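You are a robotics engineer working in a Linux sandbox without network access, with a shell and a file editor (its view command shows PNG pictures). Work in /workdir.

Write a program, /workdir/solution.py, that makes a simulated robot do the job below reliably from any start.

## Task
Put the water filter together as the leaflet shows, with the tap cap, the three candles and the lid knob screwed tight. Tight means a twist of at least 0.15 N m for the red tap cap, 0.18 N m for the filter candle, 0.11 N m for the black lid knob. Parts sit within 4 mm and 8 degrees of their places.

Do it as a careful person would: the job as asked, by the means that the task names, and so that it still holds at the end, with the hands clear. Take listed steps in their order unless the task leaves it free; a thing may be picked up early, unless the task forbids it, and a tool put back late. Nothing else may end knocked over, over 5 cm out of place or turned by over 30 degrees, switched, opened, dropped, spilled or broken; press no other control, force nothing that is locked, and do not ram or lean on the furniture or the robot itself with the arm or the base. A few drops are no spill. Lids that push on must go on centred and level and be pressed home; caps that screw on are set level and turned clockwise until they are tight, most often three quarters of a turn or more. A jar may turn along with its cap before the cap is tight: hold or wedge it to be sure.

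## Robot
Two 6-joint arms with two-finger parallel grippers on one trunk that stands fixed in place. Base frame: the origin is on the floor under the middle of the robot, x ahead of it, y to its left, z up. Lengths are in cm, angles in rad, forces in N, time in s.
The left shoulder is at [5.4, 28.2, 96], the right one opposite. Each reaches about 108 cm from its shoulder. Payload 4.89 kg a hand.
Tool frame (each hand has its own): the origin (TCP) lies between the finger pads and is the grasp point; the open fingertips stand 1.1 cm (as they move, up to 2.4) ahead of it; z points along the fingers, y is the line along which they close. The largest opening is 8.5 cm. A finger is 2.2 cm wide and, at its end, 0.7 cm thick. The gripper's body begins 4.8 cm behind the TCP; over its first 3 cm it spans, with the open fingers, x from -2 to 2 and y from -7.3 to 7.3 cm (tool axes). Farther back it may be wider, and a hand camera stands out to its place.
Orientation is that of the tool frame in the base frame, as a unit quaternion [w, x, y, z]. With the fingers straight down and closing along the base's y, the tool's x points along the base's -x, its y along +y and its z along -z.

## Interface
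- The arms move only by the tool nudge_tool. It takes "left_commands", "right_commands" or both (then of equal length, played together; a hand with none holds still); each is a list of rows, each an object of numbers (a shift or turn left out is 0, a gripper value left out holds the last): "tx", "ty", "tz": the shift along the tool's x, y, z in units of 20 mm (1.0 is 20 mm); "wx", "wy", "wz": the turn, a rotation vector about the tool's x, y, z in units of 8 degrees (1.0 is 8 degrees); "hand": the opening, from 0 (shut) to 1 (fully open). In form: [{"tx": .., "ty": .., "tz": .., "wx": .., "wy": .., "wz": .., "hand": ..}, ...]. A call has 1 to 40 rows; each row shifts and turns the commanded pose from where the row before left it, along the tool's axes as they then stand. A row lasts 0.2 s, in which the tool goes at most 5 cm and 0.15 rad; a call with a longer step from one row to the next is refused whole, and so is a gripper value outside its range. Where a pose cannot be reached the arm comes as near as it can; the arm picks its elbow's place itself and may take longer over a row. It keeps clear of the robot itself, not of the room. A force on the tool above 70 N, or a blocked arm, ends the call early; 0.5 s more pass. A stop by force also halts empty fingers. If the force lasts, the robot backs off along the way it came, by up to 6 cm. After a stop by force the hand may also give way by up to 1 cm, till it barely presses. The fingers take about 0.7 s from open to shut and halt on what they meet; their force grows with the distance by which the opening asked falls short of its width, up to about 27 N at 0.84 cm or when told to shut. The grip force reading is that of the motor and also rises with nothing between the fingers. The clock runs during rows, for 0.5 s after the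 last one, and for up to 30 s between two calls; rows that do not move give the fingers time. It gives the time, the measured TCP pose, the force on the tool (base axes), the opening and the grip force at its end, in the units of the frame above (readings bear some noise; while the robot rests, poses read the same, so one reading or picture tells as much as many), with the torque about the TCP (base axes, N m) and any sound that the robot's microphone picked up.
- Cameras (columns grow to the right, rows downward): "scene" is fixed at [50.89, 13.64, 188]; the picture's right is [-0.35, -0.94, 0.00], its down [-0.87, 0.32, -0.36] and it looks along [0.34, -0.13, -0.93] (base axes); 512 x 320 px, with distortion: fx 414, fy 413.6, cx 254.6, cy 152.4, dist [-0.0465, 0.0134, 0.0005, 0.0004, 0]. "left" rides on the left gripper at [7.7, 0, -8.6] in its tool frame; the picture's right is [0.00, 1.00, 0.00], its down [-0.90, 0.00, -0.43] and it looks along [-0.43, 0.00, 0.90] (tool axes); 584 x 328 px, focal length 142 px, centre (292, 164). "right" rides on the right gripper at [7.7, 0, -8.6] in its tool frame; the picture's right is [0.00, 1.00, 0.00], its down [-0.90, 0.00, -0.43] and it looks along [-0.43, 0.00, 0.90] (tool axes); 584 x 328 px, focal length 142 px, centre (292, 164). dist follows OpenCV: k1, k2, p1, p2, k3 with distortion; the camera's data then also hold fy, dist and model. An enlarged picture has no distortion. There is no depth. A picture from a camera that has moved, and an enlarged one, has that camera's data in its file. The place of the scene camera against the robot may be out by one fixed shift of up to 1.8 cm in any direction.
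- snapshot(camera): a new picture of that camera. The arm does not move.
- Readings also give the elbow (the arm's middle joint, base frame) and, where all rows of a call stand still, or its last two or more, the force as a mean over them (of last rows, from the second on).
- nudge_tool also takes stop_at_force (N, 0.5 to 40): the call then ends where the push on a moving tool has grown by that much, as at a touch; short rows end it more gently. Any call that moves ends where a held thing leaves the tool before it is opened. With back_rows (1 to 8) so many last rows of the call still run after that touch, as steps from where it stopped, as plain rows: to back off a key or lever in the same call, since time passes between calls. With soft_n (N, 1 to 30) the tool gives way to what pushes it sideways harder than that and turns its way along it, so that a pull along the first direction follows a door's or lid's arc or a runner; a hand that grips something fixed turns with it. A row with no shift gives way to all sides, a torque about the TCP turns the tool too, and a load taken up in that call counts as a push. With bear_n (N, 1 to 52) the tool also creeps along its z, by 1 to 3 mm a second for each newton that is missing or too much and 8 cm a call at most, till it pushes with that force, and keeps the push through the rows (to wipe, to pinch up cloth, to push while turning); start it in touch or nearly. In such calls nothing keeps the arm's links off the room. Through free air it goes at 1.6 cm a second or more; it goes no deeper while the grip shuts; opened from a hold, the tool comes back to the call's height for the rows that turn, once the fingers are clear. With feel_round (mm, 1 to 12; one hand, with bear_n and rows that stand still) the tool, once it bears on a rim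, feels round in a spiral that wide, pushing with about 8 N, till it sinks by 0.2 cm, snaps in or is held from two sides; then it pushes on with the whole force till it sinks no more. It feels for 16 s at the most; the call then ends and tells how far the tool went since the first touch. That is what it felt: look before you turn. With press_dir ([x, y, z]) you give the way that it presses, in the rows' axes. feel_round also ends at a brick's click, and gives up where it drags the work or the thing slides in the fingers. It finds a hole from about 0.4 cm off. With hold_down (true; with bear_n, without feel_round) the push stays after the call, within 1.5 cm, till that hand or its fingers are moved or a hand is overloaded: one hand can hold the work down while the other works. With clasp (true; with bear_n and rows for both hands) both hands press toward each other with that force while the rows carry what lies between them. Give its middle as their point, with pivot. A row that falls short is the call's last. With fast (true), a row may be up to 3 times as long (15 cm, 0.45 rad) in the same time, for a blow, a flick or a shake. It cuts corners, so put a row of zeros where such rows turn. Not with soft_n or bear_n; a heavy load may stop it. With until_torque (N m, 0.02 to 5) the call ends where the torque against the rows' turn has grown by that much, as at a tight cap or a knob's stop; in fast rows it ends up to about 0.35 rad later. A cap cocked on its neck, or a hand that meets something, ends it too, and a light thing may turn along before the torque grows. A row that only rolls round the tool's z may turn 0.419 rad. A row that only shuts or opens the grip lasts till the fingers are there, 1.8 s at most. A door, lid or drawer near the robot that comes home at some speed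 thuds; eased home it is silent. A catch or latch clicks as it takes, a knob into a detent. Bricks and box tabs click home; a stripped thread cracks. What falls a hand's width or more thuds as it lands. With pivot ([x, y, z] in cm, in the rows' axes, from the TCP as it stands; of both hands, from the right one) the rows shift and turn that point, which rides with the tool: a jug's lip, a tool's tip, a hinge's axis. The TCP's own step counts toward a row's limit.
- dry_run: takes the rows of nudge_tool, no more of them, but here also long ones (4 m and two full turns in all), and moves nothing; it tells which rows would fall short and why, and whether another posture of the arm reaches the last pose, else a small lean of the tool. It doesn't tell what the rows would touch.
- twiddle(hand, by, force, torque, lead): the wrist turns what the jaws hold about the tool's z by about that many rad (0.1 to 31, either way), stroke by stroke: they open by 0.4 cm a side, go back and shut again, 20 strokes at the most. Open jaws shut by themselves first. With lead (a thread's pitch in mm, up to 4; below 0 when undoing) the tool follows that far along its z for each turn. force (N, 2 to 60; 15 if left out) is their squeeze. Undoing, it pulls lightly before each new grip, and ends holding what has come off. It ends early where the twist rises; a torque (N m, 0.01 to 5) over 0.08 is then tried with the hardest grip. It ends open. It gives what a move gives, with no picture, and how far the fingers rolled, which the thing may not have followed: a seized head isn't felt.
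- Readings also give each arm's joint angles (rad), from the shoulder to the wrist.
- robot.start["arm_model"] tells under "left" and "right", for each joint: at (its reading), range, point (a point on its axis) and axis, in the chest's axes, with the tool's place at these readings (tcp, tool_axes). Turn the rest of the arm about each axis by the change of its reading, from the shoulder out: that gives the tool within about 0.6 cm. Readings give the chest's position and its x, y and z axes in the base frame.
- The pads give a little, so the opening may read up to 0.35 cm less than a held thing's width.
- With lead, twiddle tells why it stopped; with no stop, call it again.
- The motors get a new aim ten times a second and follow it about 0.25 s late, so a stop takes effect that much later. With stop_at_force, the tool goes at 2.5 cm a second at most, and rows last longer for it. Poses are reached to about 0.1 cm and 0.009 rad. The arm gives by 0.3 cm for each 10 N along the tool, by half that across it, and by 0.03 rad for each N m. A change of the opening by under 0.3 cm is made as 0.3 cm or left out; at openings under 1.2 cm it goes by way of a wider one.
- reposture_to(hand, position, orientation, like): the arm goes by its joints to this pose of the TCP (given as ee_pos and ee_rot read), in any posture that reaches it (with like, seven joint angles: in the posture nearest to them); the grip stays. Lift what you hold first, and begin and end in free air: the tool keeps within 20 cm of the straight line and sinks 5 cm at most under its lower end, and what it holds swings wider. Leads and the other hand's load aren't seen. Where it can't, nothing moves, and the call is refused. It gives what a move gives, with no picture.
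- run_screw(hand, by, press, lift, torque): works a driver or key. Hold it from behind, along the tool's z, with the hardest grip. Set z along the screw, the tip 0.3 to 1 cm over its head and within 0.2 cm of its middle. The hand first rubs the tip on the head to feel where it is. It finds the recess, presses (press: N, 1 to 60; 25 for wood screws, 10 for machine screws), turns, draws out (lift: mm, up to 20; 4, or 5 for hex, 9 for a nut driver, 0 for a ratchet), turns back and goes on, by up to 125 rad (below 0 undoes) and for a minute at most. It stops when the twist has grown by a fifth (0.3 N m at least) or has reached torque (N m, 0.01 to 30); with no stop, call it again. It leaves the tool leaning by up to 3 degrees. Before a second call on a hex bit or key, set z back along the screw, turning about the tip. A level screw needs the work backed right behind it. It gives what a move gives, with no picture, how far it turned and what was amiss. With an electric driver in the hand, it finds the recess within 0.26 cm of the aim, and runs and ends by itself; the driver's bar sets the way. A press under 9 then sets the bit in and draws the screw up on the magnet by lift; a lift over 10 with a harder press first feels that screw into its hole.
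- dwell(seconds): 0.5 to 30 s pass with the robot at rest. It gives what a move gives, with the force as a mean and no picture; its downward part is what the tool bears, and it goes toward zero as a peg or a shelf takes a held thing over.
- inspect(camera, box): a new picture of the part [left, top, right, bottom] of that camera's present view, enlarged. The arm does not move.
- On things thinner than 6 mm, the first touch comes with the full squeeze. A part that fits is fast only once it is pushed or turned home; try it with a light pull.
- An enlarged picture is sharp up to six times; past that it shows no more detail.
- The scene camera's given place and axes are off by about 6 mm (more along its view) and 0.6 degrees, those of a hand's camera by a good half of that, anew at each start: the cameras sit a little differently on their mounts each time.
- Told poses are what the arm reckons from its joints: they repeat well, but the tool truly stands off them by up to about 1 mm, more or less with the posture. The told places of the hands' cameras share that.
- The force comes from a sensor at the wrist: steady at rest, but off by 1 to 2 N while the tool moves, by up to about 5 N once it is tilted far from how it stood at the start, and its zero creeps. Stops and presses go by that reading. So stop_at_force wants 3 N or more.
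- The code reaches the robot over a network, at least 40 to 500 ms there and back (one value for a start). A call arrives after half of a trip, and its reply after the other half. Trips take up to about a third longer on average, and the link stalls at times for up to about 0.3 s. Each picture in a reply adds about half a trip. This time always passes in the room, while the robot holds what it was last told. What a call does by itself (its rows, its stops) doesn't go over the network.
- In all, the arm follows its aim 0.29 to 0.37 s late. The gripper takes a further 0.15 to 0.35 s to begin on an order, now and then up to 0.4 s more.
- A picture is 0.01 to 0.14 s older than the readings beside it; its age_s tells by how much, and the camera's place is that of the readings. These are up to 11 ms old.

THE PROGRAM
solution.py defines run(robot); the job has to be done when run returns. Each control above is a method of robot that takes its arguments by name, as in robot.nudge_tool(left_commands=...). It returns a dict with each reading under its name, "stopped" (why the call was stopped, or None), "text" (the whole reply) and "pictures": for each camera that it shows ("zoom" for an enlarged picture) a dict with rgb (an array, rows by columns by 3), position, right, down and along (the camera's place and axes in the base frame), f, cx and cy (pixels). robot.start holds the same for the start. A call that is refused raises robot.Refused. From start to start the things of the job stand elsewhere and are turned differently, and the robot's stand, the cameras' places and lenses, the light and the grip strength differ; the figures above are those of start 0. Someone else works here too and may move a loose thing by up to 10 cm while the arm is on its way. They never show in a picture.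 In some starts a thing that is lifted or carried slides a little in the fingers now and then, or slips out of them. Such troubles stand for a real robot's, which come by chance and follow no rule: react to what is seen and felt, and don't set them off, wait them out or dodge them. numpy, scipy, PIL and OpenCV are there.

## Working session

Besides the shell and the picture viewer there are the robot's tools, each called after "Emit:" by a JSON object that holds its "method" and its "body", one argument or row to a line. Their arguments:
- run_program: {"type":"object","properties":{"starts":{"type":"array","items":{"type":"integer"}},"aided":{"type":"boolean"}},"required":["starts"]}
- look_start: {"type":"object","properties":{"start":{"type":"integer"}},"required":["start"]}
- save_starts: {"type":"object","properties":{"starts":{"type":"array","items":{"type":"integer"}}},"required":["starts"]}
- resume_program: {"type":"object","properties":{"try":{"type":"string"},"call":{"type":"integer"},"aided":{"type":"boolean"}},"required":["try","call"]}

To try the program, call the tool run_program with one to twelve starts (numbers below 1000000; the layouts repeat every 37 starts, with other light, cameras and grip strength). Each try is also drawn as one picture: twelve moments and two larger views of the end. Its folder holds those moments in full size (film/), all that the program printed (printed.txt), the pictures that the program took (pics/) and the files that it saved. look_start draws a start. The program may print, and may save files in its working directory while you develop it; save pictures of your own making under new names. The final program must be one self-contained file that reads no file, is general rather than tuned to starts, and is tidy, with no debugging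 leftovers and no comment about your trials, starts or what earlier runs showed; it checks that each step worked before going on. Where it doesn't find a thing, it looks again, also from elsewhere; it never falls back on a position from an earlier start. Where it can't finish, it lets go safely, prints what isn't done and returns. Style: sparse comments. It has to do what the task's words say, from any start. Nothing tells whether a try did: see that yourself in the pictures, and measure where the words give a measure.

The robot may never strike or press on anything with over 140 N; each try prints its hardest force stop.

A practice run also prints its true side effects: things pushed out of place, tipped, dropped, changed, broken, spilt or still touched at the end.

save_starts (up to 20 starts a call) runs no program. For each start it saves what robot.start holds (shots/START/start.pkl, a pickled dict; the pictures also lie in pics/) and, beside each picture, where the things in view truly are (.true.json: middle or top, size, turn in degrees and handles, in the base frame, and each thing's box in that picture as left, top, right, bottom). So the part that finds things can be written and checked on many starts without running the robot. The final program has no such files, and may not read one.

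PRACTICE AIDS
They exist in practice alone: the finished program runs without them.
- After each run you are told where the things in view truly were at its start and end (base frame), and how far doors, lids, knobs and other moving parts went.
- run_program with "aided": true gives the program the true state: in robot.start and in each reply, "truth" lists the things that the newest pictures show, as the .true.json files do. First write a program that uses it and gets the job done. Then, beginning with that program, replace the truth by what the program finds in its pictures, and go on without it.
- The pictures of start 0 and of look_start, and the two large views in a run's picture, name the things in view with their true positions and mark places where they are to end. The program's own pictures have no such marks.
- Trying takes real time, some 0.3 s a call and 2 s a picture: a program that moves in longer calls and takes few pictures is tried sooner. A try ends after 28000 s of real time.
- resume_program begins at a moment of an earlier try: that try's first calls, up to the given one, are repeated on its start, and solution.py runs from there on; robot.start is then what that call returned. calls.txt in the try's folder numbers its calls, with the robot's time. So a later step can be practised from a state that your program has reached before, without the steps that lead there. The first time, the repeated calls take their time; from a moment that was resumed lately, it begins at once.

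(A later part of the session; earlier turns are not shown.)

Emit:
{"method": "run_program", "body": {
  "starts": [0,1,2,3,4,5,6,7,8,9,10,11],
  "aided": true
}}

```text
start 0: the program crashed; ended at 215 s after 97 calls; force stops 0; side effects: none; picture: runs/039_start0/film.png
truly, at the start (base frame, cm): steel lower tank middle [85.5, -2.3, 80.2], turned -93.0 degrees; orange valve pin middle [68.8, -12.5, 75.7], turned -77.0 degrees; mineral cartridge middle [70.5, -31.2, 77.4], turned -113.0 degrees; candle plate middle [93.1, 17.5, 75.6], turned -85.0 degrees; black washer middle [105.7, 37.7, 75.5], turned -69.0 degrees; black washer middle [99.6, 35.4, 75.5], turned -69.0 degrees; black washer middle [93.5, 33.1, 75.5], turned -69.0 degrees; yellow sealing ring middle [73.3, 41.2, 74.4], turned -98.0 degrees; clear upper tank middle [75.5, -43.8, 79.0], turned -91.0 degrees; blue sieve middle [95.6, -20.2, 74.9], turned -90.0 degrees; steel lid middle [70.0, 17.1, 76.1], turned -87.0 degrees; red tap cap middle [66.9, -21.1, 75.5], turned -102.0 degrees; filter candle middle [73.8, -15.4, 77.6], turned -83.0 degrees; filter candle middle [82.9, -22.4, 77.6], turned -122.0 degrees; filter candle middle [75.5, -23.9, 77.6], turned -96.0 degrees; black lid knob middle [80.1, -32.7, 75.2], turned -90.0 degrees
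truly, at the end (base frame, cm): steel lower tank middle [85.5, -2.3, 80.2], turned -93.0 degrees; orange valve pin middle [76.1, -1.8, 80.3], turned 37.0 degrees; mineral cartridge middle [70.5, -31.2, 77.4], turned -113.0 degrees; candle plate middle [93.1, 17.5, 75.6], turned -85.0 degrees; black washer middle [105.7, 37.7, 75.5], turned -69.0 degrees; black washer middle [99.6, 35.4, 75.5], turned -69.0 degrees; black washer middle [93.5, 33.1, 75.5], turned -69.0 degrees; yellow sealing ring middle [73.3, 41.2, 74.4], turned -98.0 degrees; clear upper tank middle [75.5, -43.8, 79.0], turned -91.0 degrees; blue sieve middle [95.6, -20.2, 74.9], turned -90.0 degrees; steel lid middle [70.0, 17.1, 76.1], turned -87.0 degrees; red tap cap middle [66.9, -21.1, 75.5], turned -102.0 degrees; filter candle middle [73.8, -15.4, 77.6], turned -83.0 degrees; filter candle middle [82.9, -22.4, 77.6], turned -122.0 degrees; filter candle middle [75.5, -23.9, 77.6], turned -96.0 degrees; black lid knob middle [80.1, -32.7, 75.2], turned -90.0 degrees
DROP pin at [73.62 -5.31 81.78]
Traceback (most recent call last):
  File "solution.py", line 1633, in run
    t=time.time(); _run(Spy(robot)); print('real %.0f cpu %.0f'%(time.time()-t,time.process_time()))
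                   ~~~~^^^^^^^^^^^^
  File "solution.py", line 1541, in run
    job.assemble()
    ~~~~~~~~~~~~^^
  File "solution.py", line 1530, in assemble
    self.note('step', kind)
    ~~~~~~~~~^^^^^^^^^^^^^^
  File "solution.py", line 1568, in _note
    if what=='step': return save(self,'%02d_%03d'%(self.done,n))
                            ~~~~^^^^^^^^^^^^^^^^^^^^^^^^^^^^^^^^
  File "solution.py", line 1589, in save
    pickle.dump((d,arms,job.robot.n),open('state_%s.pkl'%name,'wb')); LOG.write('== state %s call %d t %.0f\n'%(name,job.robot.n,job.robot.t))
    ~~~~~~~~~~~^^^^^^^^^^^^^^^^^^^^^^^^^^^^^^^^^^^^^^^^^^^^^^^^^^^^^
_pickle.PicklingError: Can't pickle <class '<run_path>.Body'>: import of module '<run_path>' failed

start 1: the program crashed; ended at 98 s after 54 calls; force stops 0; side effects: none; picture: runs/039_start1/film.png
truly, at the start (base frame, cm): steel lower tank middle [84.6, -2.8, 80.2], turned -91.0 degrees; orange valve pin middle [69.3, -10.8, 75.7], turned -69.0 degrees; mineral cartridge middle [67.4, -23.7, 77.4], turned -84.0 degrees; candle plate middle [93.5, 19.1, 75.6], turned -95.0 degrees; black washer middle [97.4, 33.9, 75.5], turned -86.0 degrees; black washer middle [90.9, 33.4, 75.5], turned -86.0 degrees; black washer middle [84.4, 32.9, 75.5], turned -86.0 degrees; yellow sealing ring middle [69.4, 35.9, 74.4], turned -93.0 degrees; clear upper tank middle [75.2, -45.3, 79.0], turned -89.0 degrees; blue sieve middle [94.1, -21.9, 74.9], turned -86.0 degrees; steel lid middle [72.3, 16.4, 76.1], turned -99.0 degrees; red tap cap middle [79.2, -23.7, 75.5], turned -119.0 degrees; filter candle middle [81.5, -15.4, 77.6], turned -94.0 degrees; filter candle middle [73.5, -20.6, 77.6], turned -84.0 degrees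; filter candle middle [76.3, -31.3, 77.6], turned -112.0 degrees; black lid knob middle [91.6, -37.6, 75.2], turned -70.0 degrees
truly, at the end (base frame, cm): steel lower tank middle [84.6, -2.8, 80.2], turned -91.0 degrees; orange valve pin middle [75.1, -2.6, 80.3], turned -62.0 degrees; mineral cartridge middle [67.4, -23.7, 77.4], turned -84.0 degrees; candle plate middle [93.5, 19.1, 75.6], turned -95.0 degrees; black washer middle [97.4, 33.9, 75.5], turned -86.0 degrees; black washer middle [90.9, 33.4, 75.5], turned -86.0 degrees; black washer middle [84.4, 32.9, 75.5], turned -86.0 degrees; yellow sealing ring middle [69.4, 35.9, 74.4], turned -93.0 degrees; clear upper tank middle [75.2, -45.3, 79.0], turned -89.0 degrees; blue sieve middle [94.1, -21.9, 74.9], turned -86.0 degrees; steel lid middle [72.3, 16.4, 76.1], turned -99.0 degrees; red tap cap middle [79.2, -23.7, 75.5], turned -119.0 degrees; filter candle middle [81.5, -15.4, 77.6], turned -94.0 degrees; filter candle middle [73.5, -20.6, 77.6], turned -84.0 degrees; filter candle middle [76.3, -31.3, 77.6], turned -112.0 degrees; black lid knob middle [91.6, -37.6, 75.2], turned -70.0 degrees
Traceback (most recent call last):
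  File "solution.py", line 1633, in run
    t=time.time(); _run(Spy(robot)); print('real %.0f cpu %.0f'%(time.time()-t,time.process_time()))
                   ~~~~^^^^^^^^^^^^
  File "solution.py", line 1541, in run
    job.assemble()
    ~~~~~~~~~~~~^^
  File "solution.py", line 1530, in assemble
    self.note('step', kind)
    ~~~~~~~~~^^^^^^^^^^^^^^
  File "solution.py", line 1568, in _note
    if what=='step': return save(self,'%02d_%03d'%(self.done,n))
                            ~~~~^^^^^^^^^^^^^^^^^^^^^^^^^^^^^^^^
  File "solution.py", line 1589, in save
    pickle.dump((d,arms,job.robot.n),open('state_%s.pkl'%name,'wb')); LOG.write('== state %s call %d t %.0f\n'%(name,job.robot.n,job.robot.t))
    ~~~~~~~~~~~^^^^^^^^^^^^^^^^^^^^^^^^^^^^^^^^^^^^^^^^^^^^^^^^^^^^^
_pickle.PicklingError: Can't pickle <class '<run_path>.Body'>: import of module '<run_path>' failed

start 2: the program crashed; ended at 110 s after 53 calls; force stops 0; side effects: none; picture: runs/039_start2/film.png
truly, at the start (base frame, cm): steel lower tank middle [83.3, -3.4, 80.2], turned -90.0 degrees; orange valve pin middle [62.9, -4.2, 75.7], turned -56.0 degrees; mineral cartridge middle [64.8, -24.1, 77.4], turned -66.0 degrees; candle plate middle [93.7, 18.5, 75.6], turned -100.0 degrees; black washer middle [103.7, 36.8, 75.5], turned -76.0 degrees; black washer middle [97.3, 35.3, 75.5], turned -76.0 degrees; black washer middle [91.0, 33.8, 75.5], turned -76.0 degrees; yellow sealing ring middle [75.9, 41.9, 74.4], turned -109.0 degrees; clear upper tank middle [71.4, -42.5, 79.0], turned -102.0 degrees; blue sieve middle [94.6, -23.4, 74.9], turned -91.0 degrees; steel lid middle [71.9, 15.4, 76.1], turned -92.0 degrees; red tap cap middle [66.8, -16.8, 75.5], turned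 -78.0 degrees; filter candle middle [81.9, -15.3, 77.6], turned -80.0 degrees; filter candle middle [77.4, -22.1, 77.6], turned -119.0 degrees; filter candle middle [74.5, -28.4, 77.6], turned -105.0 degrees; black lid knob middle [94.0, -37.2, 75.2], turned -61.0 degrees
truly, at the end (base frame, cm): steel lower tank middle [83.3, -3.4, 80.2], turned -90.0 degrees; orange valve pin middle [73.8, -3.4, 80.3], turned -56.0 degrees; mineral cartridge middle [64.8, -24.1, 77.4], turned -66.0 degrees; candle plate middle [93.7, 18.5, 75.6], turned -100.0 degrees; black washer middle [103.7, 36.8, 75.5], turned -76.0 degrees; black washer middle [97.3, 35.3, 75.5], turned -76.0 degrees; black washer middle [91.0, 33.8, 75.5], turned -76.0 degrees; yellow sealing ring middle [75.9, 41.9, 74.4], turned -109.0 degrees; clear upper tank middle [71.4, -42.5, 79.0], turned -102.0 degrees; blue sieve middle [94.6, -23.4, 74.9], turned -91.0 degrees; steel lid middle [71.9, 15.4, 76.1], turned -92.0 degrees; red tap cap middle [66.8, -16.8, 75.5], turned -78.0 degrees; filter candle middle [81.9, -15.3, 77.6], turned -80.0 degrees; filter candle middle [77.4, -22.1, 77.6], turned -119.0 degrees; filter candle middle [74.5, -28.4, 77.6], turned -105.0 degrees; black lid knob middle [94.0, -37.2, 75.2], turned -61.0 degrees
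Traceback (most recent call last):
  File "solution.py", line 1633, in run
    t=time.time(); _run(Spy(robot)); print('real %.0f cpu %.0f'%(time.time()-t,time.process_time()))
                   ~~~~^^^^^^^^^^^^
  File "solution.py", line 1541, in run
    job.assemble()
    ~~~~~~~~~~~~^^
  File "solution.py", line 1530, in assemble
    self.note('step', kind)
    ~~~~~~~~~^^^^^^^^^^^^^^
  File "solution.py", line 1568, in _note
    if what=='step': return save(self,'%02d_%03d'%(self.done,n))
                            ~~~~^^^^^^^^^^^^^^^^^^^^^^^^^^^^^^^^
  File "solution.py", line 1589, in save
    pickle.dump((d,arms,job.robot.n),open('state_%s.pkl'%name,'wb')); LOG.write('== state %s call %d t %.0f\n'%(name,job.robot.n,job.robot.t))
    ~~~~~~~~~~~^^^^^^^^^^^^^^^^^^^^^^^^^^^^^^^^^^^^^^^^^^^^^^^^^^^^^
_pickle.PicklingError: Can't pickle <class '<run_path>.Body'>: import of module '<run_path>' failed

start 3: the program crashed; ended at 98 s after 54 calls; force stops 0; side effects: none; picture: runs/039_start3/film.png
truly, at the start (base frame, cm): steel lower tank middle [82.1, -3.1, 80.2], turned -94.0 degrees; orange valve pin middle [72.3, -14.8, 75.7], turned -70.0 degrees; mineral cartridge middle [71.7, -26.9, 77.4], turned -105.0 degrees; candle plate middle [89.9, 18.6, 75.6], turned -85.0 degrees; black washer middle [109.6, 34.5, 75.5], turned -82.0 degrees; black washer middle [103.1, 33.5, 75.5], turned -82.0 degrees; black washer middle [96.7, 32.6, 75.5], turned -82.0 degrees; yellow sealing ring middle [74.6, 39.7, 74.4], turned -81.0 degrees; clear upper tank middle [83.0, -48.2, 79.0], turned -78.0 degrees; blue sieve middle [91.9, -21.6, 74.9], turned -92.0 degrees; steel lid middle [69.7, 17.9, 76.1], turned -90.0 degrees; red tap cap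 middle [62.7, -10.4, 75.5], turned -95.0 degrees; filter candle middle [80.0, -16.4, 77.6], turned -74.0 degrees; filter candle middle [80.2, -24.1, 77.6], turned -76.0 degrees; filter candle middle [83.7, -33.5, 77.6], turned -107.0 degrees; black lid knob middle [94.2, -35.2, 75.2], turned -80.0 degrees
truly, at the end (base frame, cm): steel lower tank middle [82.1, -3.1, 80.2], turned -94.0 degrees; orange valve pin middle [72.7, -2.4, 80.3], turned -58.0 degrees; mineral cartridge middle [71.7, -26.9, 77.4], turned -105.0 degrees; candle plate middle [89.9, 18.6, 75.6], turned -85.0 degrees; black washer middle [109.6, 34.5, 75.5], turned -82.0 degrees; black washer middle [103.1, 33.5, 75.5], turned -82.0 degrees; black washer middle [96.7, 32.6, 75.5], turned -82.0 degrees; yellow sealing ring middle [74.6, 39.7, 74.4], turned -81.0 degrees; clear upper tank middle [83.0, -48.2, 79.0], turned -78.0 degrees; blue sieve middle [91.9, -21.6, 74.9], turned -92.0 degrees; steel lid middle [69.7, 17.9, 76.1], turned -90.0 degrees; red tap cap middle [62.7, -10.4, 75.5], turned -95.0 degrees; filter candle middle [80.0, -16.4, 77.6], turned -74.0 degrees; filter candle middle [80.2, -24.1, 77.6], turned -76.0 degrees; filter candle middle [83.7, -33.5, 77.6], turned -107.0 degrees; black lid knob middle [94.2, -35.2, 75.2], turned -80.0 degrees
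Traceback (most recent call last):
  File "solution.py", line 1633, in run
    t=time.time(); _run(Spy(robot)); print('real %.0f cpu %.0f'%(time.time()-t,time.process_time()))
                   ~~~~^^^^^^^^^^^^
  File "solution.py", line 1541, in run
    job.assemble()
    ~~~~~~~~~~~~^^
  File "solution.py", line 1530, in assemble
    self.note('step', kind)
    ~~~~~~~~~^^^^^^^^^^^^^^
  File "solution.py", line 1568, in _note
    if what=='step': return save(self,'%02d_%03d'%(self.done,n))
                            ~~~~^^^^^^^^^^^^^^^^^^^^^^^^^^^^^^^^
  File "solution.py", line 1589, in save
    pickle.dump((d,arms,job.robot.n),open('state_%s.pkl'%name,'wb')); LOG.write('== state %s call %d t %.0f\n'%(name,job.robot.n,job.robot.t))
    ~~~~~~~~~~~^^^^^^^^^^^^^^^^^^^^^^^^^^^^^^^^^^^^^^^^^^^^^^^^^^^^^
_pickle.PicklingError: Can't pickle <class '<run_path>.Body'>: import of module '<run_path>' failed

start 4: the program crashed; ended at 106 s after 53 calls; force stops 0; side effects: none; picture: runs/039_start4/film.png
truly, at the start (base frame, cm): steel lower tank middle [83.3, -3.4, 80.2], turned -94.0 degrees; orange valve pin middle [67.2, -1.9, 75.7], turned -61.0 degrees; mineral cartridge middle [74.0, -26.0, 77.4], turned -97.0 degrees; candle plate middle [93.4, 17.9, 75.6], turned -109.0 degrees; black washer middle [96.7, 39.3, 75.5], turned -66.0 degrees; black washer middle [90.8, 36.6, 75.5], turned -66.0 degrees; black washer middle [84.8, 33.9, 75.5], turned -66.0 degrees; yellow sealing ring middle [70.3, 36.8, 74.4], turned -89.0 degrees; clear upper tank middle [75.9, -42.0, 79.0], turned -85.0 degrees; blue sieve middle [95.1, -23.0, 74.9], turned -86.0 degrees; steel lid middle [69.7, 15.8, 76.1], turned -92.0 degrees; red tap cap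 middle [64.4, -17.7, 75.5], turned -115.0 degrees; filter candle middle [82.8, -17.3, 77.6], turned -80.0 degrees; filter candle middle [75.3, -16.8, 77.6], turned -86.0 degrees; filter candle middle [81.0, -24.9, 77.6], turned -118.0 degrees; black lid knob middle [95.4, -40.0, 75.2], turned -123.0 degrees
truly, at the end (base frame, cm): steel lower tank middle [83.3, -3.4, 80.2], turned -94.0 degrees; orange valve pin middle [73.9, -2.7, 80.3], turned -62.0 degrees; mineral cartridge middle [74.0, -26.0, 77.4], turned -97.0 degrees; candle plate middle [93.4, 17.9, 75.6], turned -109.0 degrees; black washer middle [96.7, 39.3, 75.5], turned -66.0 degrees; black washer middle [90.8, 36.6, 75.5], turned -66.0 degrees; black washer middle [84.8, 33.9, 75.5], turned -66.0 degrees; yellow sealing ring middle [70.3, 36.8, 74.4], turned -89.0 degrees; clear upper tank middle [75.9, -42.0, 79.0], turned -85.0 degrees; blue sieve middle [95.1, -23.0, 74.9], turned -86.0 degrees; steel lid middle [69.7, 15.8, 76.1], turned -92.0 degrees; red tap cap middle [64.4, -17.7, 75.5], turned -115.0 degrees; filter candle middle [82.8, -17.3, 77.6], turned -80.0 degrees; filter candle middle [75.3, -16.8, 77.6], turned -86.0 degrees; filter candle middle [81.0, -24.9, 77.6], turned -118.0 degrees; black lid knob middle [95.4, -40.0, 75.2], turned -123.0 degrees
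Traceback (most recent call last):
  File "solution.py", line 1633, in run
    t=time.time(); _run(Spy(robot)); print('real %.0f cpu %.0f'%(time.time()-t,time.process_time()))
                   ~~~~^^^^^^^^^^^^
  File "solution.py", line 1541, in run
    job.assemble()
    ~~~~~~~~~~~~^^
  File "solution.py", line 1530, in assemble
    self.note('step', kind)
    ~~~~~~~~~^^^^^^^^^^^^^^
  File "solution.py", line 1568, in _note
    if what=='step': return save(self,'%02d_%03d'%(self.done,n))
                            ~~~~^^^^^^^^^^^^^^^^^^^^^^^^^^^^^^^^
  File "solution.py", line 1589, in save
    pickle.dump((d,arms,job.robot.n),open('state_%s.pkl'%name,'wb')); LOG.write('== state %s call %d t %.0f\n'%(name,job.robot.n,job.robot.t))
    ~~~~~~~~~~~^^^^^^^^^^^^^^^^^^^^^^^^^^^^^^^^^^^^^^^^^^^^^^^^^^^^^
_pickle.PicklingError: Can't pickle <class '<run_path>.Body'>: import of module '<run_path>' failed

start 5: the program crashed; ended at 92 s after 54 calls; force stops 0; side effects: none; picture: runs/039_start5/film.png
truly, at the start (base frame, cm): steel lower tank middle [83.9, -3.6, 80.2], turned -92.0 degrees; orange valve pin middle [67.8, -7.7, 75.7], turned -109.0 degrees; mineral cartridge middle [69.6, -26.3, 77.4], turned -93.0 degrees; candle plate middle [97.9, 16.6, 75.6], turned -101.0 degrees; black washer middle [100.3, 36.8, 75.5], turned -81.0 degrees; black washer middle [93.9, 35.8, 75.5], turned -81.0 degrees; black washer middle [87.4, 34.8, 75.5], turned -81.0 degrees; yellow sealing ring middle [72.7, 39.3, 74.4], turned -107.0 degrees; clear upper tank middle [72.2, -41.3, 79.0], turned -86.0 degrees; blue sieve middle [94.8, -21.5, 74.9], turned -90.0 degrees; steel lid middle [78.2, 16.3, 76.1], turned -93.0 degrees; red tap cap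 middle [68.2, -16.6, 75.5], turned -107.0 degrees; filter candle middle [74.0, -16.0, 77.6], turned -89.0 degrees; filter candle middle [82.0, -17.4, 77.6], turned -85.0 degrees; filter candle middle [77.2, -25.4, 77.6], turned -72.0 degrees; black lid knob middle [91.1, -40.2, 75.2], turned -89.0 degrees
truly, at the end (base frame, cm): steel lower tank middle [83.9, -3.6, 80.2], turned -92.0 degrees; orange valve pin middle [74.5, -3.1, 80.3], turned -111.0 degrees; mineral cartridge middle [69.6, -26.3, 77.4], turned -93.0 degrees; candle plate middle [97.9, 16.6, 75.6], turned -101.0 degrees; black washer middle [100.3, 36.8, 75.5], turned -81.0 degrees; black washer middle [93.9, 35.8, 75.5], turned -81.0 degrees; black washer middle [87.4, 34.8, 75.5], turned -81.0 degrees; yellow sealing ring middle [72.7, 39.3, 74.4], turned -107.0 degrees; clear upper tank middle [72.2, -41.3, 79.0], turned -86.0 degrees; blue sieve middle [94.8, -21.5, 74.9], turned -90.0 degrees; steel lid middle [78.2, 16.3, 76.1], turned -93.0 degrees; red tap cap middle [68.2, -16.6, 75.5], turned -107.0 degrees; filter candle middle [74.0, -16.0, 77.6], turned -89.0 degrees; filter candle middle [82.0, -17.4, 77.6], turned -85.0 degrees; filter candle middle [77.2, -25.4, 77.6], turned -72.0 degrees; black lid knob middle [91.1, -40.2, 75.2], turned -89.0 degrees
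Traceback (most recent call last):
  File "solution.py", line 1633, in run
    t=time.time(); _run(Spy(robot)); print('real %.0f cpu %.0f'%(time.time()-t,time.process_time()))
                   ~~~~^^^^^^^^^^^^
  File "solution.py", line 1541, in run
    job.assemble()
    ~~~~~~~~~~~~^^
  File "solution.py", line 1530, in assemble
    self.note('step', kind)
    ~~~~~~~~~^^^^^^^^^^^^^^
  File "solution.py", line 1568, in _note
    if what=='step': return save(self,'%02d_%03d'%(self.done,n))
                            ~~~~^^^^^^^^^^^^^^^^^^^^^^^^^^^^^^^^
  File "solution.py", line 1589, in save
    pickle.dump((d,arms,job.robot.n),open('state_%s.pkl'%name,'wb')); LOG.write('== state %s call %d t %.0f\n'%(name,job.robot.n,job.robot.t))
    ~~~~~~~~~~~^^^^^^^^^^^^^^^^^^^^^^^^^^^^^^^^^^^^^^^^^^^^^^^^^^^^^
_pickle.PicklingError: Can't pickle <class '<run_path>.Body'>: import of module '<run_path>' failed

start 6: the program crashed; ended at 228 s after 118 calls; force stops 0; side effects: none; picture: runs/039_start6/film.png
truly, at the start (base frame, cm): steel lower tank middle [82.4, -3.2, 80.2], turned -88.0 degrees; orange valve pin middle [74.5, -18.1, 75.7], turned -119.0 degrees; mineral cartridge middle [65.0, -27.4, 77.4], turned -92.0 degrees; candle plate middle [91.1, 17.5, 75.6], turned -95.0 degrees; black washer middle [97.3, 32.4, 75.5], turned -88.0 degrees; black washer middle [90.8, 32.2, 75.5], turned -88.0 degrees; black washer middle [84.3, 31.9, 75.5], turned -88.0 degrees; yellow sealing ring middle [70.8, 38.7, 74.4], turned -85.0 degrees; clear upper tank middle [70.6, -44.2, 79.0], turned -71.0 degrees; blue sieve middle [96.7, -23.6, 74.9], turned -88.0 degrees; steel lid middle [70.9, 15.5, 76.1], turned -87.0 degrees; red tap cap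 middle [62.5, -13.3, 75.5], turned -80.0 degrees; filter candle middle [82.6, -15.0, 77.6], turned -93.0 degrees; filter candle middle [74.8, -25.3, 77.6], turned -93.0 degrees; filter candle middle [81.5, -30.7, 77.6], turned -80.0 degrees; black lid knob middle [94.3, -39.0, 75.2], turned -62.0 degrees
truly, at the end (base frame, cm): steel lower tank middle [82.4, -3.2, 80.2], turned -88.0 degrees; orange valve pin middle [72.9, -3.6, 80.3], turned -107.0 degrees; mineral cartridge middle [65.0, -27.4, 77.4], turned -92.0 degrees; candle plate middle [91.1, 17.5, 75.6], turned -95.0 degrees; black washer middle [97.3, 32.4, 75.5], turned -88.0 degrees; black washer middle [90.8, 32.2, 75.5], turned -88.0 degrees; black washer middle [84.3, 31.9, 75.5], turned -88.0 degrees; yellow sealing ring middle [70.8, 38.7, 74.4], turned -85.0 degrees; clear upper tank middle [70.6, -44.2, 79.0], turned -71.0 degrees; blue sieve middle [96.7, -23.6, 74.9], turned -88.0 degrees; steel lid middle [70.9, 15.5, 76.1], turned -87.0 degrees; red tap cap middle [62.5, -13.3, 75.5], turned -80.0 degrees; filter candle middle [82.6, -15.0, 77.6], turned -93.0 degrees; filter candle middle [74.8, -25.3, 77.6], turned -93.0 degrees; filter candle middle [81.5, -30.7, 77.6], turned -80.0 degrees; black lid knob middle [94.3, -39.0, 75.2], turned -62.0 degrees
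DROP pin at [73.57 -9.51 80.79]
Traceback (most recent call last):
  File "solution.py", line 1633, in run
    t=time.time(); _run(Spy(robot)); print('real %.0f cpu %.0f'%(time.time()-t,time.process_time()))
                   ~~~~^^^^^^^^^^^^
  File "solution.py", line 1541, in run
    job.assemble()
    ~~~~~~~~~~~~^^
  File "solution.py", line 1530, in assemble
    self.note('step', kind)
    ~~~~~~~~~^^^^^^^^^^^^^^
  File "solution.py", line 1568, in _note
    if what=='step': return save(self,'%02d_%03d'%(self.done,n))
                            ~~~~^^^^^^^^^^^^^^^^^^^^^^^^^^^^^^^^
  File "solution.py", line 1589, in save
    pickle.dump((d,arms,job.robot.n),open('state_%s.pkl'%name,'wb')); LOG.write('== state %s call %d t %.0f\n'%(name,job.robot.n,job.robot.t))
    ~~~~~~~~~~~^^^^^^^^^^^^^^^^^^^^^^^^^^^^^^^^^^^^^^^^^^^^^^^^^^^^^
_pickle.PicklingError: Can't pickle <class '<run_path>.Body'>: import of module '<run_path>' failed

start 7: the program crashed; ended at 101 s after 54 calls; force stops 0; side effects: none; picture: runs/039_start7/film.png
truly, at the start (base frame, cm): steel lower tank middle [85.3, -3.0, 80.2], turned -96.0 degrees; orange valve pin middle [71.7, -14.5, 75.7], turned -98.0 degrees; mineral cartridge middle [65.2, -26.4, 77.4], turned -124.0 degrees; candle plate middle [94.6, 17.8, 75.6], turned -98.0 degrees; black washer middle [107.7, 32.2, 75.5], turned -105.0 degrees; black washer middle [101.4, 33.9, 75.5], turned -105.0 degrees; black washer middle [95.1, 35.5, 75.5], turned -105.0 degrees; yellow sealing ring middle [74.5, 38.6, 74.4], turned -109.0 degrees; clear upper tank middle [81.4, -48.5, 79.0], turned -98.0 degrees; blue sieve middle [96.5, -24.3, 74.9], turned -92.0 degrees; steel lid middle [69.6, 17.6, 76.1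], turned -89.0 degrees; red tap cap middle [70.8, -5.9, 75.5], turned -90.0 degrees; filter candle middle [77.6, -15.9, 77.6], turned -88.0 degrees; filter candle middle [73.5, -25.2, 77.6], turned -82.0 degrees; filter candle middle [82.1, -32.4, 77.6], turned -88.0 degrees; black lid knob middle [87.9, -36.0, 75.2], turned -67.0 degrees
truly, at the end (base frame, cm): steel lower tank middle [85.3, -3.0, 80.2], turned -96.0 degrees; orange valve pin middle [76.0, -2.1, 80.3], turned -88.0 degrees; mineral cartridge middle [65.2, -26.4, 77.4], turned -124.0 degrees; candle plate middle [94.6, 17.8, 75.6], turned -98.0 degrees; black washer middle [107.7, 32.2, 75.5], turned -105.0 degrees; black washer middle [101.4, 33.9, 75.5], turned -105.0 degrees; black washer middle [95.1, 35.5, 75.5], turned -105.0 degrees; yellow sealing ring middle [74.5, 38.6, 74.4], turned -109.0 degrees; clear upper tank middle [81.4, -48.5, 79.0], turned -98.0 degrees; blue sieve middle [96.5, -24.3, 74.9], turned -92.0 degrees; steel lid middle [69.6, 17.6, 76.1], turned -89.0 degrees; red tap cap middle [70.8, -5.9, 75.5], turned -90.0 degrees; filter candle middle [77.6, -15.9, 77.6], turned -88.0 degrees; filter candle middle [73.5, -25.2, 77.6], turned -82.0 degrees; filter candle middle [82.1, -32.4, 77.6], turned -88.0 degrees; black lid knob middle [87.9, -36.0, 75.2], turned -67.0 degrees
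Traceback (most recent call last):
  File "solution.py", line 1633, in run
    t=time.time(); _run(Spy(robot)); print('real %.0f cpu %.0f'%(time.time()-t,time.process_time()))
                   ~~~~^^^^^^^^^^^^
  File "solution.py", line 1541, in run
    job.assemble()
    ~~~~~~~~~~~~^^
  File "solution.py", line 1530, in assemble
    self.note('step', kind)
    ~~~~~~~~~^^^^^^^^^^^^^^
  File "solution.py", line 1568, in _note
    if what=='step': return save(self,'%02d_%03d'%(self.done,n))
                            ~~~~^^^^^^^^^^^^^^^^^^^^^^^^^^^^^^^^
  File "solution.py", line 1589, in save
    pickle.dump((d,arms,job.robot.n),open('state_%s.pkl'%name,'wb')); LOG.write('== state %s call %d t %.0f\n'%(name,job.robot.n,job.robot.t))
    ~~~~~~~~~~~^^^^^^^^^^^^^^^^^^^^^^^^^^^^^^^^^^^^^^^^^^^^^^^^^^^^^
_pickle.PicklingError: Can't pickle <class '<run_path>.Body'>: import of module '<run_path>' failed

start 8: the program crashed; ended at 185 s after 98 calls; force stops 0; side effects: none; picture: runs/039_start8/film.png
truly, at the start (base frame, cm): steel lower tank middle [86.2, -3.3, 80.2], turned -88.0 degrees; orange valve pin middle [71.0, 0.1, 75.7], turned -70.0 degrees; mineral cartridge middle [68.1, -24.0, 77.4], turned -89.0 degrees; candle plate middle [100.0, 17.1, 75.6], turned -64.0 degrees; black washer middle [99.9, 33.8, 75.5], turned -90.0 degrees; black washer middle [93.4, 33.7, 75.5], turned -90.0 degrees; black washer middle [86.9, 33.7, 75.5], turned -90.0 degrees; yellow sealing ring middle [73.8, 38.3, 74.4], turned -94.0 degrees; clear upper tank middle [77.2, -42.4, 79.0], turned -84.0 degrees; blue sieve middle [93.6, -22.2, 74.9], turned -96.0 degrees; steel lid middle [78.2, 15.6, 76.1], turned -100.0 degrees; red tap cap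 middle [69.8, -16.2, 75.5], turned -118.0 degrees; filter candle middle [68.3, -4.7, 77.6], turned -102.0 degrees; filter candle middle [80.3, -17.7, 77.6], turned -85.0 degrees; filter candle middle [72.3, -30.3, 77.6], turned -94.0 degrees; black lid knob middle [90.7, -36.2, 75.2], turned -123.0 degrees
truly, at the end (base frame, cm): steel lower tank middle [86.2, -3.3, 80.2], turned -88.0 degrees; orange valve pin middle [76.8, -3.7, 80.3], turned 167.0 degrees; mineral cartridge middle [68.1, -24.0, 77.4], turned -89.0 degrees; candle plate middle [100.0, 17.1, 75.6], turned -64.0 degrees; black washer middle [99.9, 33.8, 75.5], turned -90.0 degrees; black washer middle [93.4, 33.7, 75.5], turned -90.0 degrees; black washer middle [86.9, 33.7, 75.5], turned -90.0 degrees; yellow sealing ring middle [73.8, 38.3, 74.4], turned -94.0 degrees; clear upper tank middle [77.2, -42.4, 79.0], turned -84.0 degrees; blue sieve middle [93.6, -22.2, 74.9], turned -96.0 degrees; steel lid middle [78.2, 15.6, 76.1], turned -100.0 degrees; red tap cap middle [69.8, -16.2, 75.5], turned -118.0 degrees; filter candle middle [68.3, -4.7, 77.6], turned -102.0 degrees; filter candle middle [80.3, -17.7, 77.6], turned -85.0 degrees; filter candle middle [72.3, -30.3, 77.6], turned -94.0 degrees; black lid knob middle [90.7, -36.2, 75.2], turned -123.0 degrees
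DROP pin at [73.77 -1.69 81.52]
Traceback (most recent call last):
  File "solution.py", line 1633, in run
    t=time.time(); _run(Spy(robot)); print('real %.0f cpu %.0f'%(time.time()-t,time.process_time()))
                   ~~~~^^^^^^^^^^^^
  File "solution.py", line 1541, in run
    job.assemble()
    ~~~~~~~~~~~~^^
  File "solution.py", line 1530, in assemble
    self.note('step', kind)
    ~~~~~~~~~^^^^^^^^^^^^^^
  File "solution.py", line 1568, in _note
    if what=='step': return save(self,'%02d_%03d'%(self.done,n))
                            ~~~~^^^^^^^^^^^^^^^^^^^^^^^^^^^^^^^^
  File "solution.py", line 1589, in save
    pickle.dump((d,arms,job.robot.n),open('state_%s.pkl'%name,'wb')); LOG.write('== state %s call %d t %.0f\n'%(name,job.robot.n,job.robot.t))
    ~~~~~~~~~~~^^^^^^^^^^^^^^^^^^^^^^^^^^^^^^^^^^^^^^^^^^^^^^^^^^^^^
_pickle.PicklingError: Can't pickle <class '<run_path>.Body'>: import of module '<run_path>' failed

start 9: the program crashed; ended at 109 s after 53 calls; force stops 0; side effects: none; picture: runs/039_start9/film.png
truly, at the start (base frame, cm): steel lower tank middle [83.6, -3.1, 80.2], turned -86.0 degrees; orange valve pin middle [66.9, -9.8, 75.7], turned -65.0 degrees; mineral cartridge middle [68.6, -30.2, 77.4], turned -61.0 degrees; candle plate middle [91.9, 20.2, 75.6], turned -93.0 degrees; black washer middle [104.7, 35.1, 75.5], turned -90.0 degrees; black washer middle [98.2, 35.0, 75.5], turned -90.0 degrees; black washer middle [91.7, 35.0, 75.5], turned -90.0 degrees; yellow sealing ring middle [74.4, 40.2, 74.4], turned -93.0 degrees; clear upper tank middle [76.7, -44.3, 79.0], turned -84.0 degrees; blue sieve middle [97.0, -24.5, 74.9], turned -89.0 degrees; steel lid middle [69.6, 17.0, 76.1], turned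 -88.0 degrees; red tap cap middle [75.1, -16.4, 75.5], turned -52.0 degrees; filter candle middle [81.9, -16.6, 77.6], turned -70.0 degrees; filter candle middle [76.1, -24.1, 77.6], turned -82.0 degrees; filter candle middle [83.4, -29.6, 77.6], turned -92.0 degrees; black lid knob middle [91.2, -38.1, 75.2], turned -104.0 degrees
truly, at the end (base frame, cm): steel lower tank middle [83.6, -3.1, 80.2], turned -86.0 degrees; orange valve pin middle [74.3, -3.8, 80.3], turned -58.0 degrees; mineral cartridge middle [68.6, -30.2, 77.4], turned -61.0 degrees; candle plate middle [91.9, 20.2, 75.6], turned -93.0 degrees; black washer middle [104.7, 35.1, 75.5], turned -90.0 degrees; black washer middle [98.2, 35.0, 75.5], turned -90.0 degrees; black washer middle [91.7, 35.0, 75.5], turned -90.0 degrees; yellow sealing ring middle [74.4, 40.2, 74.4], turned -93.0 degrees; clear upper tank middle [76.7, -44.3, 79.0], turned -84.0 degrees; blue sieve middle [97.0, -24.5, 74.9], turned -89.0 degrees; steel lid middle [69.6, 17.0, 76.1], turned -88.0 degrees; red tap cap middle [75.1, -16.4, 75.5], turned -52.0 degrees; filter candle middle [81.9, -16.6, 77.6], turned -70.0 degrees; filter candle middle [76.1, -24.1, 77.6], turned -82.0 degrees; filter candle middle [83.4, -29.6, 77.6], turned -92.0 degrees; black lid knob middle [91.2, -38.1, 75.2], turned -104.0 degrees
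Traceback (most recent call last):
  File "solution.py", line 1633, in run
    t=time.time(); _run(Spy(robot)); print('real %.0f cpu %.0f'%(time.time()-t,time.process_time()))
                   ~~~~^^^^^^^^^^^^
  File "solution.py", line 1541, in run
    job.assemble()
    ~~~~~~~~~~~~^^
  File "solution.py", line 1530, in assemble
    self.note('step', kind)
    ~~~~~~~~~^^^^^^^^^^^^^^
  File "solution.py", line 1568, in _note
    if what=='step': return save(self,'%02d_%03d'%(self.done,n))
                            ~~~~^^^^^^^^^^^^^^^^^^^^^^^^^^^^^^^^
  File "solution.py", line 1589, in save
    pickle.dump((d,arms,job.robot.n),open('state_%s.pkl'%name,'wb')); LOG.write('== state %s call %d t %.0f\n'%(name,job.robot.n,job.robot.t))
    ~~~~~~~~~~~^^^^^^^^^^^^^^^^^^^^^^^^^^^^^^^^^^^^^^^^^^^^^^^^^^^^^
_pickle.PicklingError: Can't pickle <class '<run_path>.Body'>: import of module '<run_path>' failed

start 10: the program crashed; ended at 94 s after 54 calls; force stops 0; side effects: none; picture: runs/039_start10/film.png
truly, at the start (base frame, cm): steel lower tank middle [81.4, -2.0, 80.2], turned -93.0 degrees; orange valve pin middle [62.9, -9.2, 75.7], turned -91.0 degrees; mineral cartridge middle [65.6, -22.1, 77.4], turned -62.0 degrees; candle plate middle [92.4, 18.1, 75.6], turned -109.0 degrees; black washer middle [97.9, 36.3, 75.5], turned -77.0 degrees; black washer middle [91.6, 34.8, 75.5], turned -77.0 degrees; black washer middle [85.2, 33.3, 75.5], turned -77.0 degrees; yellow sealing ring middle [71.7, 40.9, 74.4], turned -89.0 degrees; clear upper tank middle [71.3, -45.4, 79.0], turned -106.0 degrees; blue sieve middle [95.3, -24.2, 74.9], turned -91.0 degrees; steel lid middle [69.7, 17.0, 76.1], turned -99.0 degrees; red tap cap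 middle [65.4, -3.9, 75.5], turned -67.0 degrees; filter candle middle [75.8, -15.8, 77.6], turned -109.0 degrees; filter candle middle [79.2, -23.7, 77.6], turned -114.0 degrees; filter candle middle [72.6, -21.8, 77.6], turned -91.0 degrees; black lid knob middle [87.2, -39.7, 75.2], turned -86.0 degrees
truly, at the end (base frame, cm): steel lower tank middle [81.4, -2.0, 80.2], turned -93.0 degrees; orange valve pin middle [72.0, -1.5, 80.3], turned -87.0 degrees; mineral cartridge middle [65.6, -22.1, 77.4], turned -62.0 degrees; candle plate middle [92.4, 18.1, 75.6], turned -109.0 degrees; black washer middle [97.9, 36.3, 75.5], turned -77.0 degrees; black washer middle [91.6, 34.8, 75.5], turned -77.0 degrees; black washer middle [85.2, 33.3, 75.5], turned -77.0 degrees; yellow sealing ring middle [71.7, 40.9, 74.4], turned -89.0 degrees; clear upper tank middle [71.3, -45.4, 79.0], turned -106.0 degrees; blue sieve middle [95.3, -24.2, 74.9], turned -91.0 degrees; steel lid middle [69.7, 17.0, 76.1], turned -99.0 degrees; red tap cap middle [65.4, -3.9, 75.5], turned -67.0 degrees; filter candle middle [75.8, -15.8, 77.6], turned -109.0 degrees; filter candle middle [79.2, -23.7, 77.6], turned -114.0 degrees; filter candle middle [72.6, -21.8, 77.6], turned -91.0 degrees; black lid knob middle [87.2, -39.7, 75.2], turned -86.0 degrees
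Traceback (most recent call last):
  File "solution.py", line 1633, in run
    t=time.time(); _run(Spy(robot)); print('real %.0f cpu %.0f'%(time.time()-t,time.process_time()))
                   ~~~~^^^^^^^^^^^^
  File "solution.py", line 1541, in run
    job.assemble()
    ~~~~~~~~~~~~^^
  File "solution.py", line 1530, in assemble
    self.note('step', kind)
    ~~~~~~~~~^^^^^^^^^^^^^^
  File "solution.py", line 1568, in _note
    if what=='step': return save(self,'%02d_%03d'%(self.done,n))
                            ~~~~^^^^^^^^^^^^^^^^^^^^^^^^^^^^^^^^
  File "solution.py", line 1589, in save
    pickle.dump((d,arms,job.robot.n),open('state_%s.pkl'%name,'wb')); LOG.write('== state %s call %d t %.0f\n'%(name,job.robot.n,job.robot.t))
    ~~~~~~~~~~~^^^^^^^^^^^^^^^^^^^^^^^^^^^^^^^^^^^^^^^^^^^^^^^^^^^^^
_pickle.PicklingError: Can't pickle <class '<run_path>.Body'>: import of module '<run_path>' failed

start 11: the program crashed; ended at 91 s after 54 calls; force stops 0; side effects: none; picture: runs/039_start11/film.png
truly, at the start (base frame, cm): steel lower tank middle [85.0, -2.4, 80.2], turned -87.0 degrees; orange valve pin middle [71.8, -7.0, 75.7], turned -82.0 degrees; mineral cartridge middle [66.3, -23.5, 77.4], turned -73.0 degrees; candle plate middle [95.6, 17.6, 75.6], turned -88.0 degrees; black washer middle [101.2, 35.5, 75.5], turned -72.0 degrees; black washer middle [95.0, 33.5, 75.5], turned -72.0 degrees; black washer middle [88.8, 31.5, 75.5], turned -72.0 degrees; yellow sealing ring middle [71.9, 40.5, 74.4], turned -114.0 degrees; clear upper tank middle [76.2, -47.8, 79.0], turned -105.0 degrees; blue sieve middle [93.4, -23.7, 74.9], turned -95.0 degrees; steel lid middle [73.6, 16.6, 76.1], turned -89.0 degrees; red tap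 cap middle [63.5, -10.9, 75.5], turned -86.0 degrees; filter candle middle [74.7, -16.2, 77.6], turned -109.0 degrees; filter candle middle [75.3, -22.8, 77.6], turned -101.0 degrees; filter candle middle [75.7, -29.8, 77.6], turned -100.0 degrees; black lid knob middle [94.9, -39.8, 75.2], turned -110.0 degrees
truly, at the end (base frame, cm): steel lower tank middle [85.0, -2.4, 80.2], turned -87.0 degrees; orange valve pin middle [75.5, -3.0, 80.3], turned -84.0 degrees; mineral cartridge middle [66.3, -23.5, 77.4], turned -73.0 degrees; candle plate middle [95.6, 17.6, 75.6], turned -88.0 degrees; black washer middle [101.2, 35.5, 75.5], turned -72.0 degrees; black washer middle [95.0, 33.5, 75.5], turned -72.0 degrees; black washer middle [88.8, 31.5, 75.5], turned -72.0 degrees; yellow sealing ring middle [71.9, 40.5, 74.4], turned -114.0 degrees; clear upper tank middle [76.2, -47.8, 79.0], turned -105.0 degrees; blue sieve middle [93.4, -23.7, 74.9], turned -95.0 degrees; steel lid middle [73.6, 16.6, 76.1], turned -89.0 degrees; red tap cap middle [63.5, -10.9, 75.5], turned -86.0 degrees; filter candle middle [74.7, -16.2, 77.6], turned -109.0 degrees; filter candle middle [75.3, -22.8, 77.6], turned -101.0 degrees; filter candle middle [75.7, -29.8, 77.6], turned -100.0 degrees; black lid knob middle [94.9, -39.8, 75.2], turned -110.0 degrees
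Traceback (most recent call last):
  File "solution.py", line 1633, in run
    t=time.time(); _run(Spy(robot)); print('real %.0f cpu %.0f'%(time.time()-t,time.process_time()))
                   ~~~~^^^^^^^^^^^^
  File "solution.py", line 1541, in run
    job.assemble()
    ~~~~~~~~~~~~^^
  File "solution.py", line 1530, in assemble
    self.note('step', kind)
    ~~~~~~~~~^^^^^^^^^^^^^^
  File "solution.py", line 1568, in _note
    if what=='step': return save(self,'%02d_%03d'%(self.done,n))
                            ~~~~^^^^^^^^^^^^^^^^^^^^^^^^^^^^^^^^
  File "solution.py", line 1589, in save
    pickle.dump((d,arms,job.robot.n),open('state_%s.pkl'%name,'wb')); LOG.write('== state %s call %d t %.0f\n'%(name,job.robot.n,job.robot.t))
    ~~~~~~~~~~~^^^^^^^^^^^^^^^^^^^^^^^^^^^^^^^^^^^^^^^^^^^^^^^^^^^^^
_pickle.PicklingError: Can't pickle <class '<run_path>.Body'>: import of module '<run_path>' failed
```

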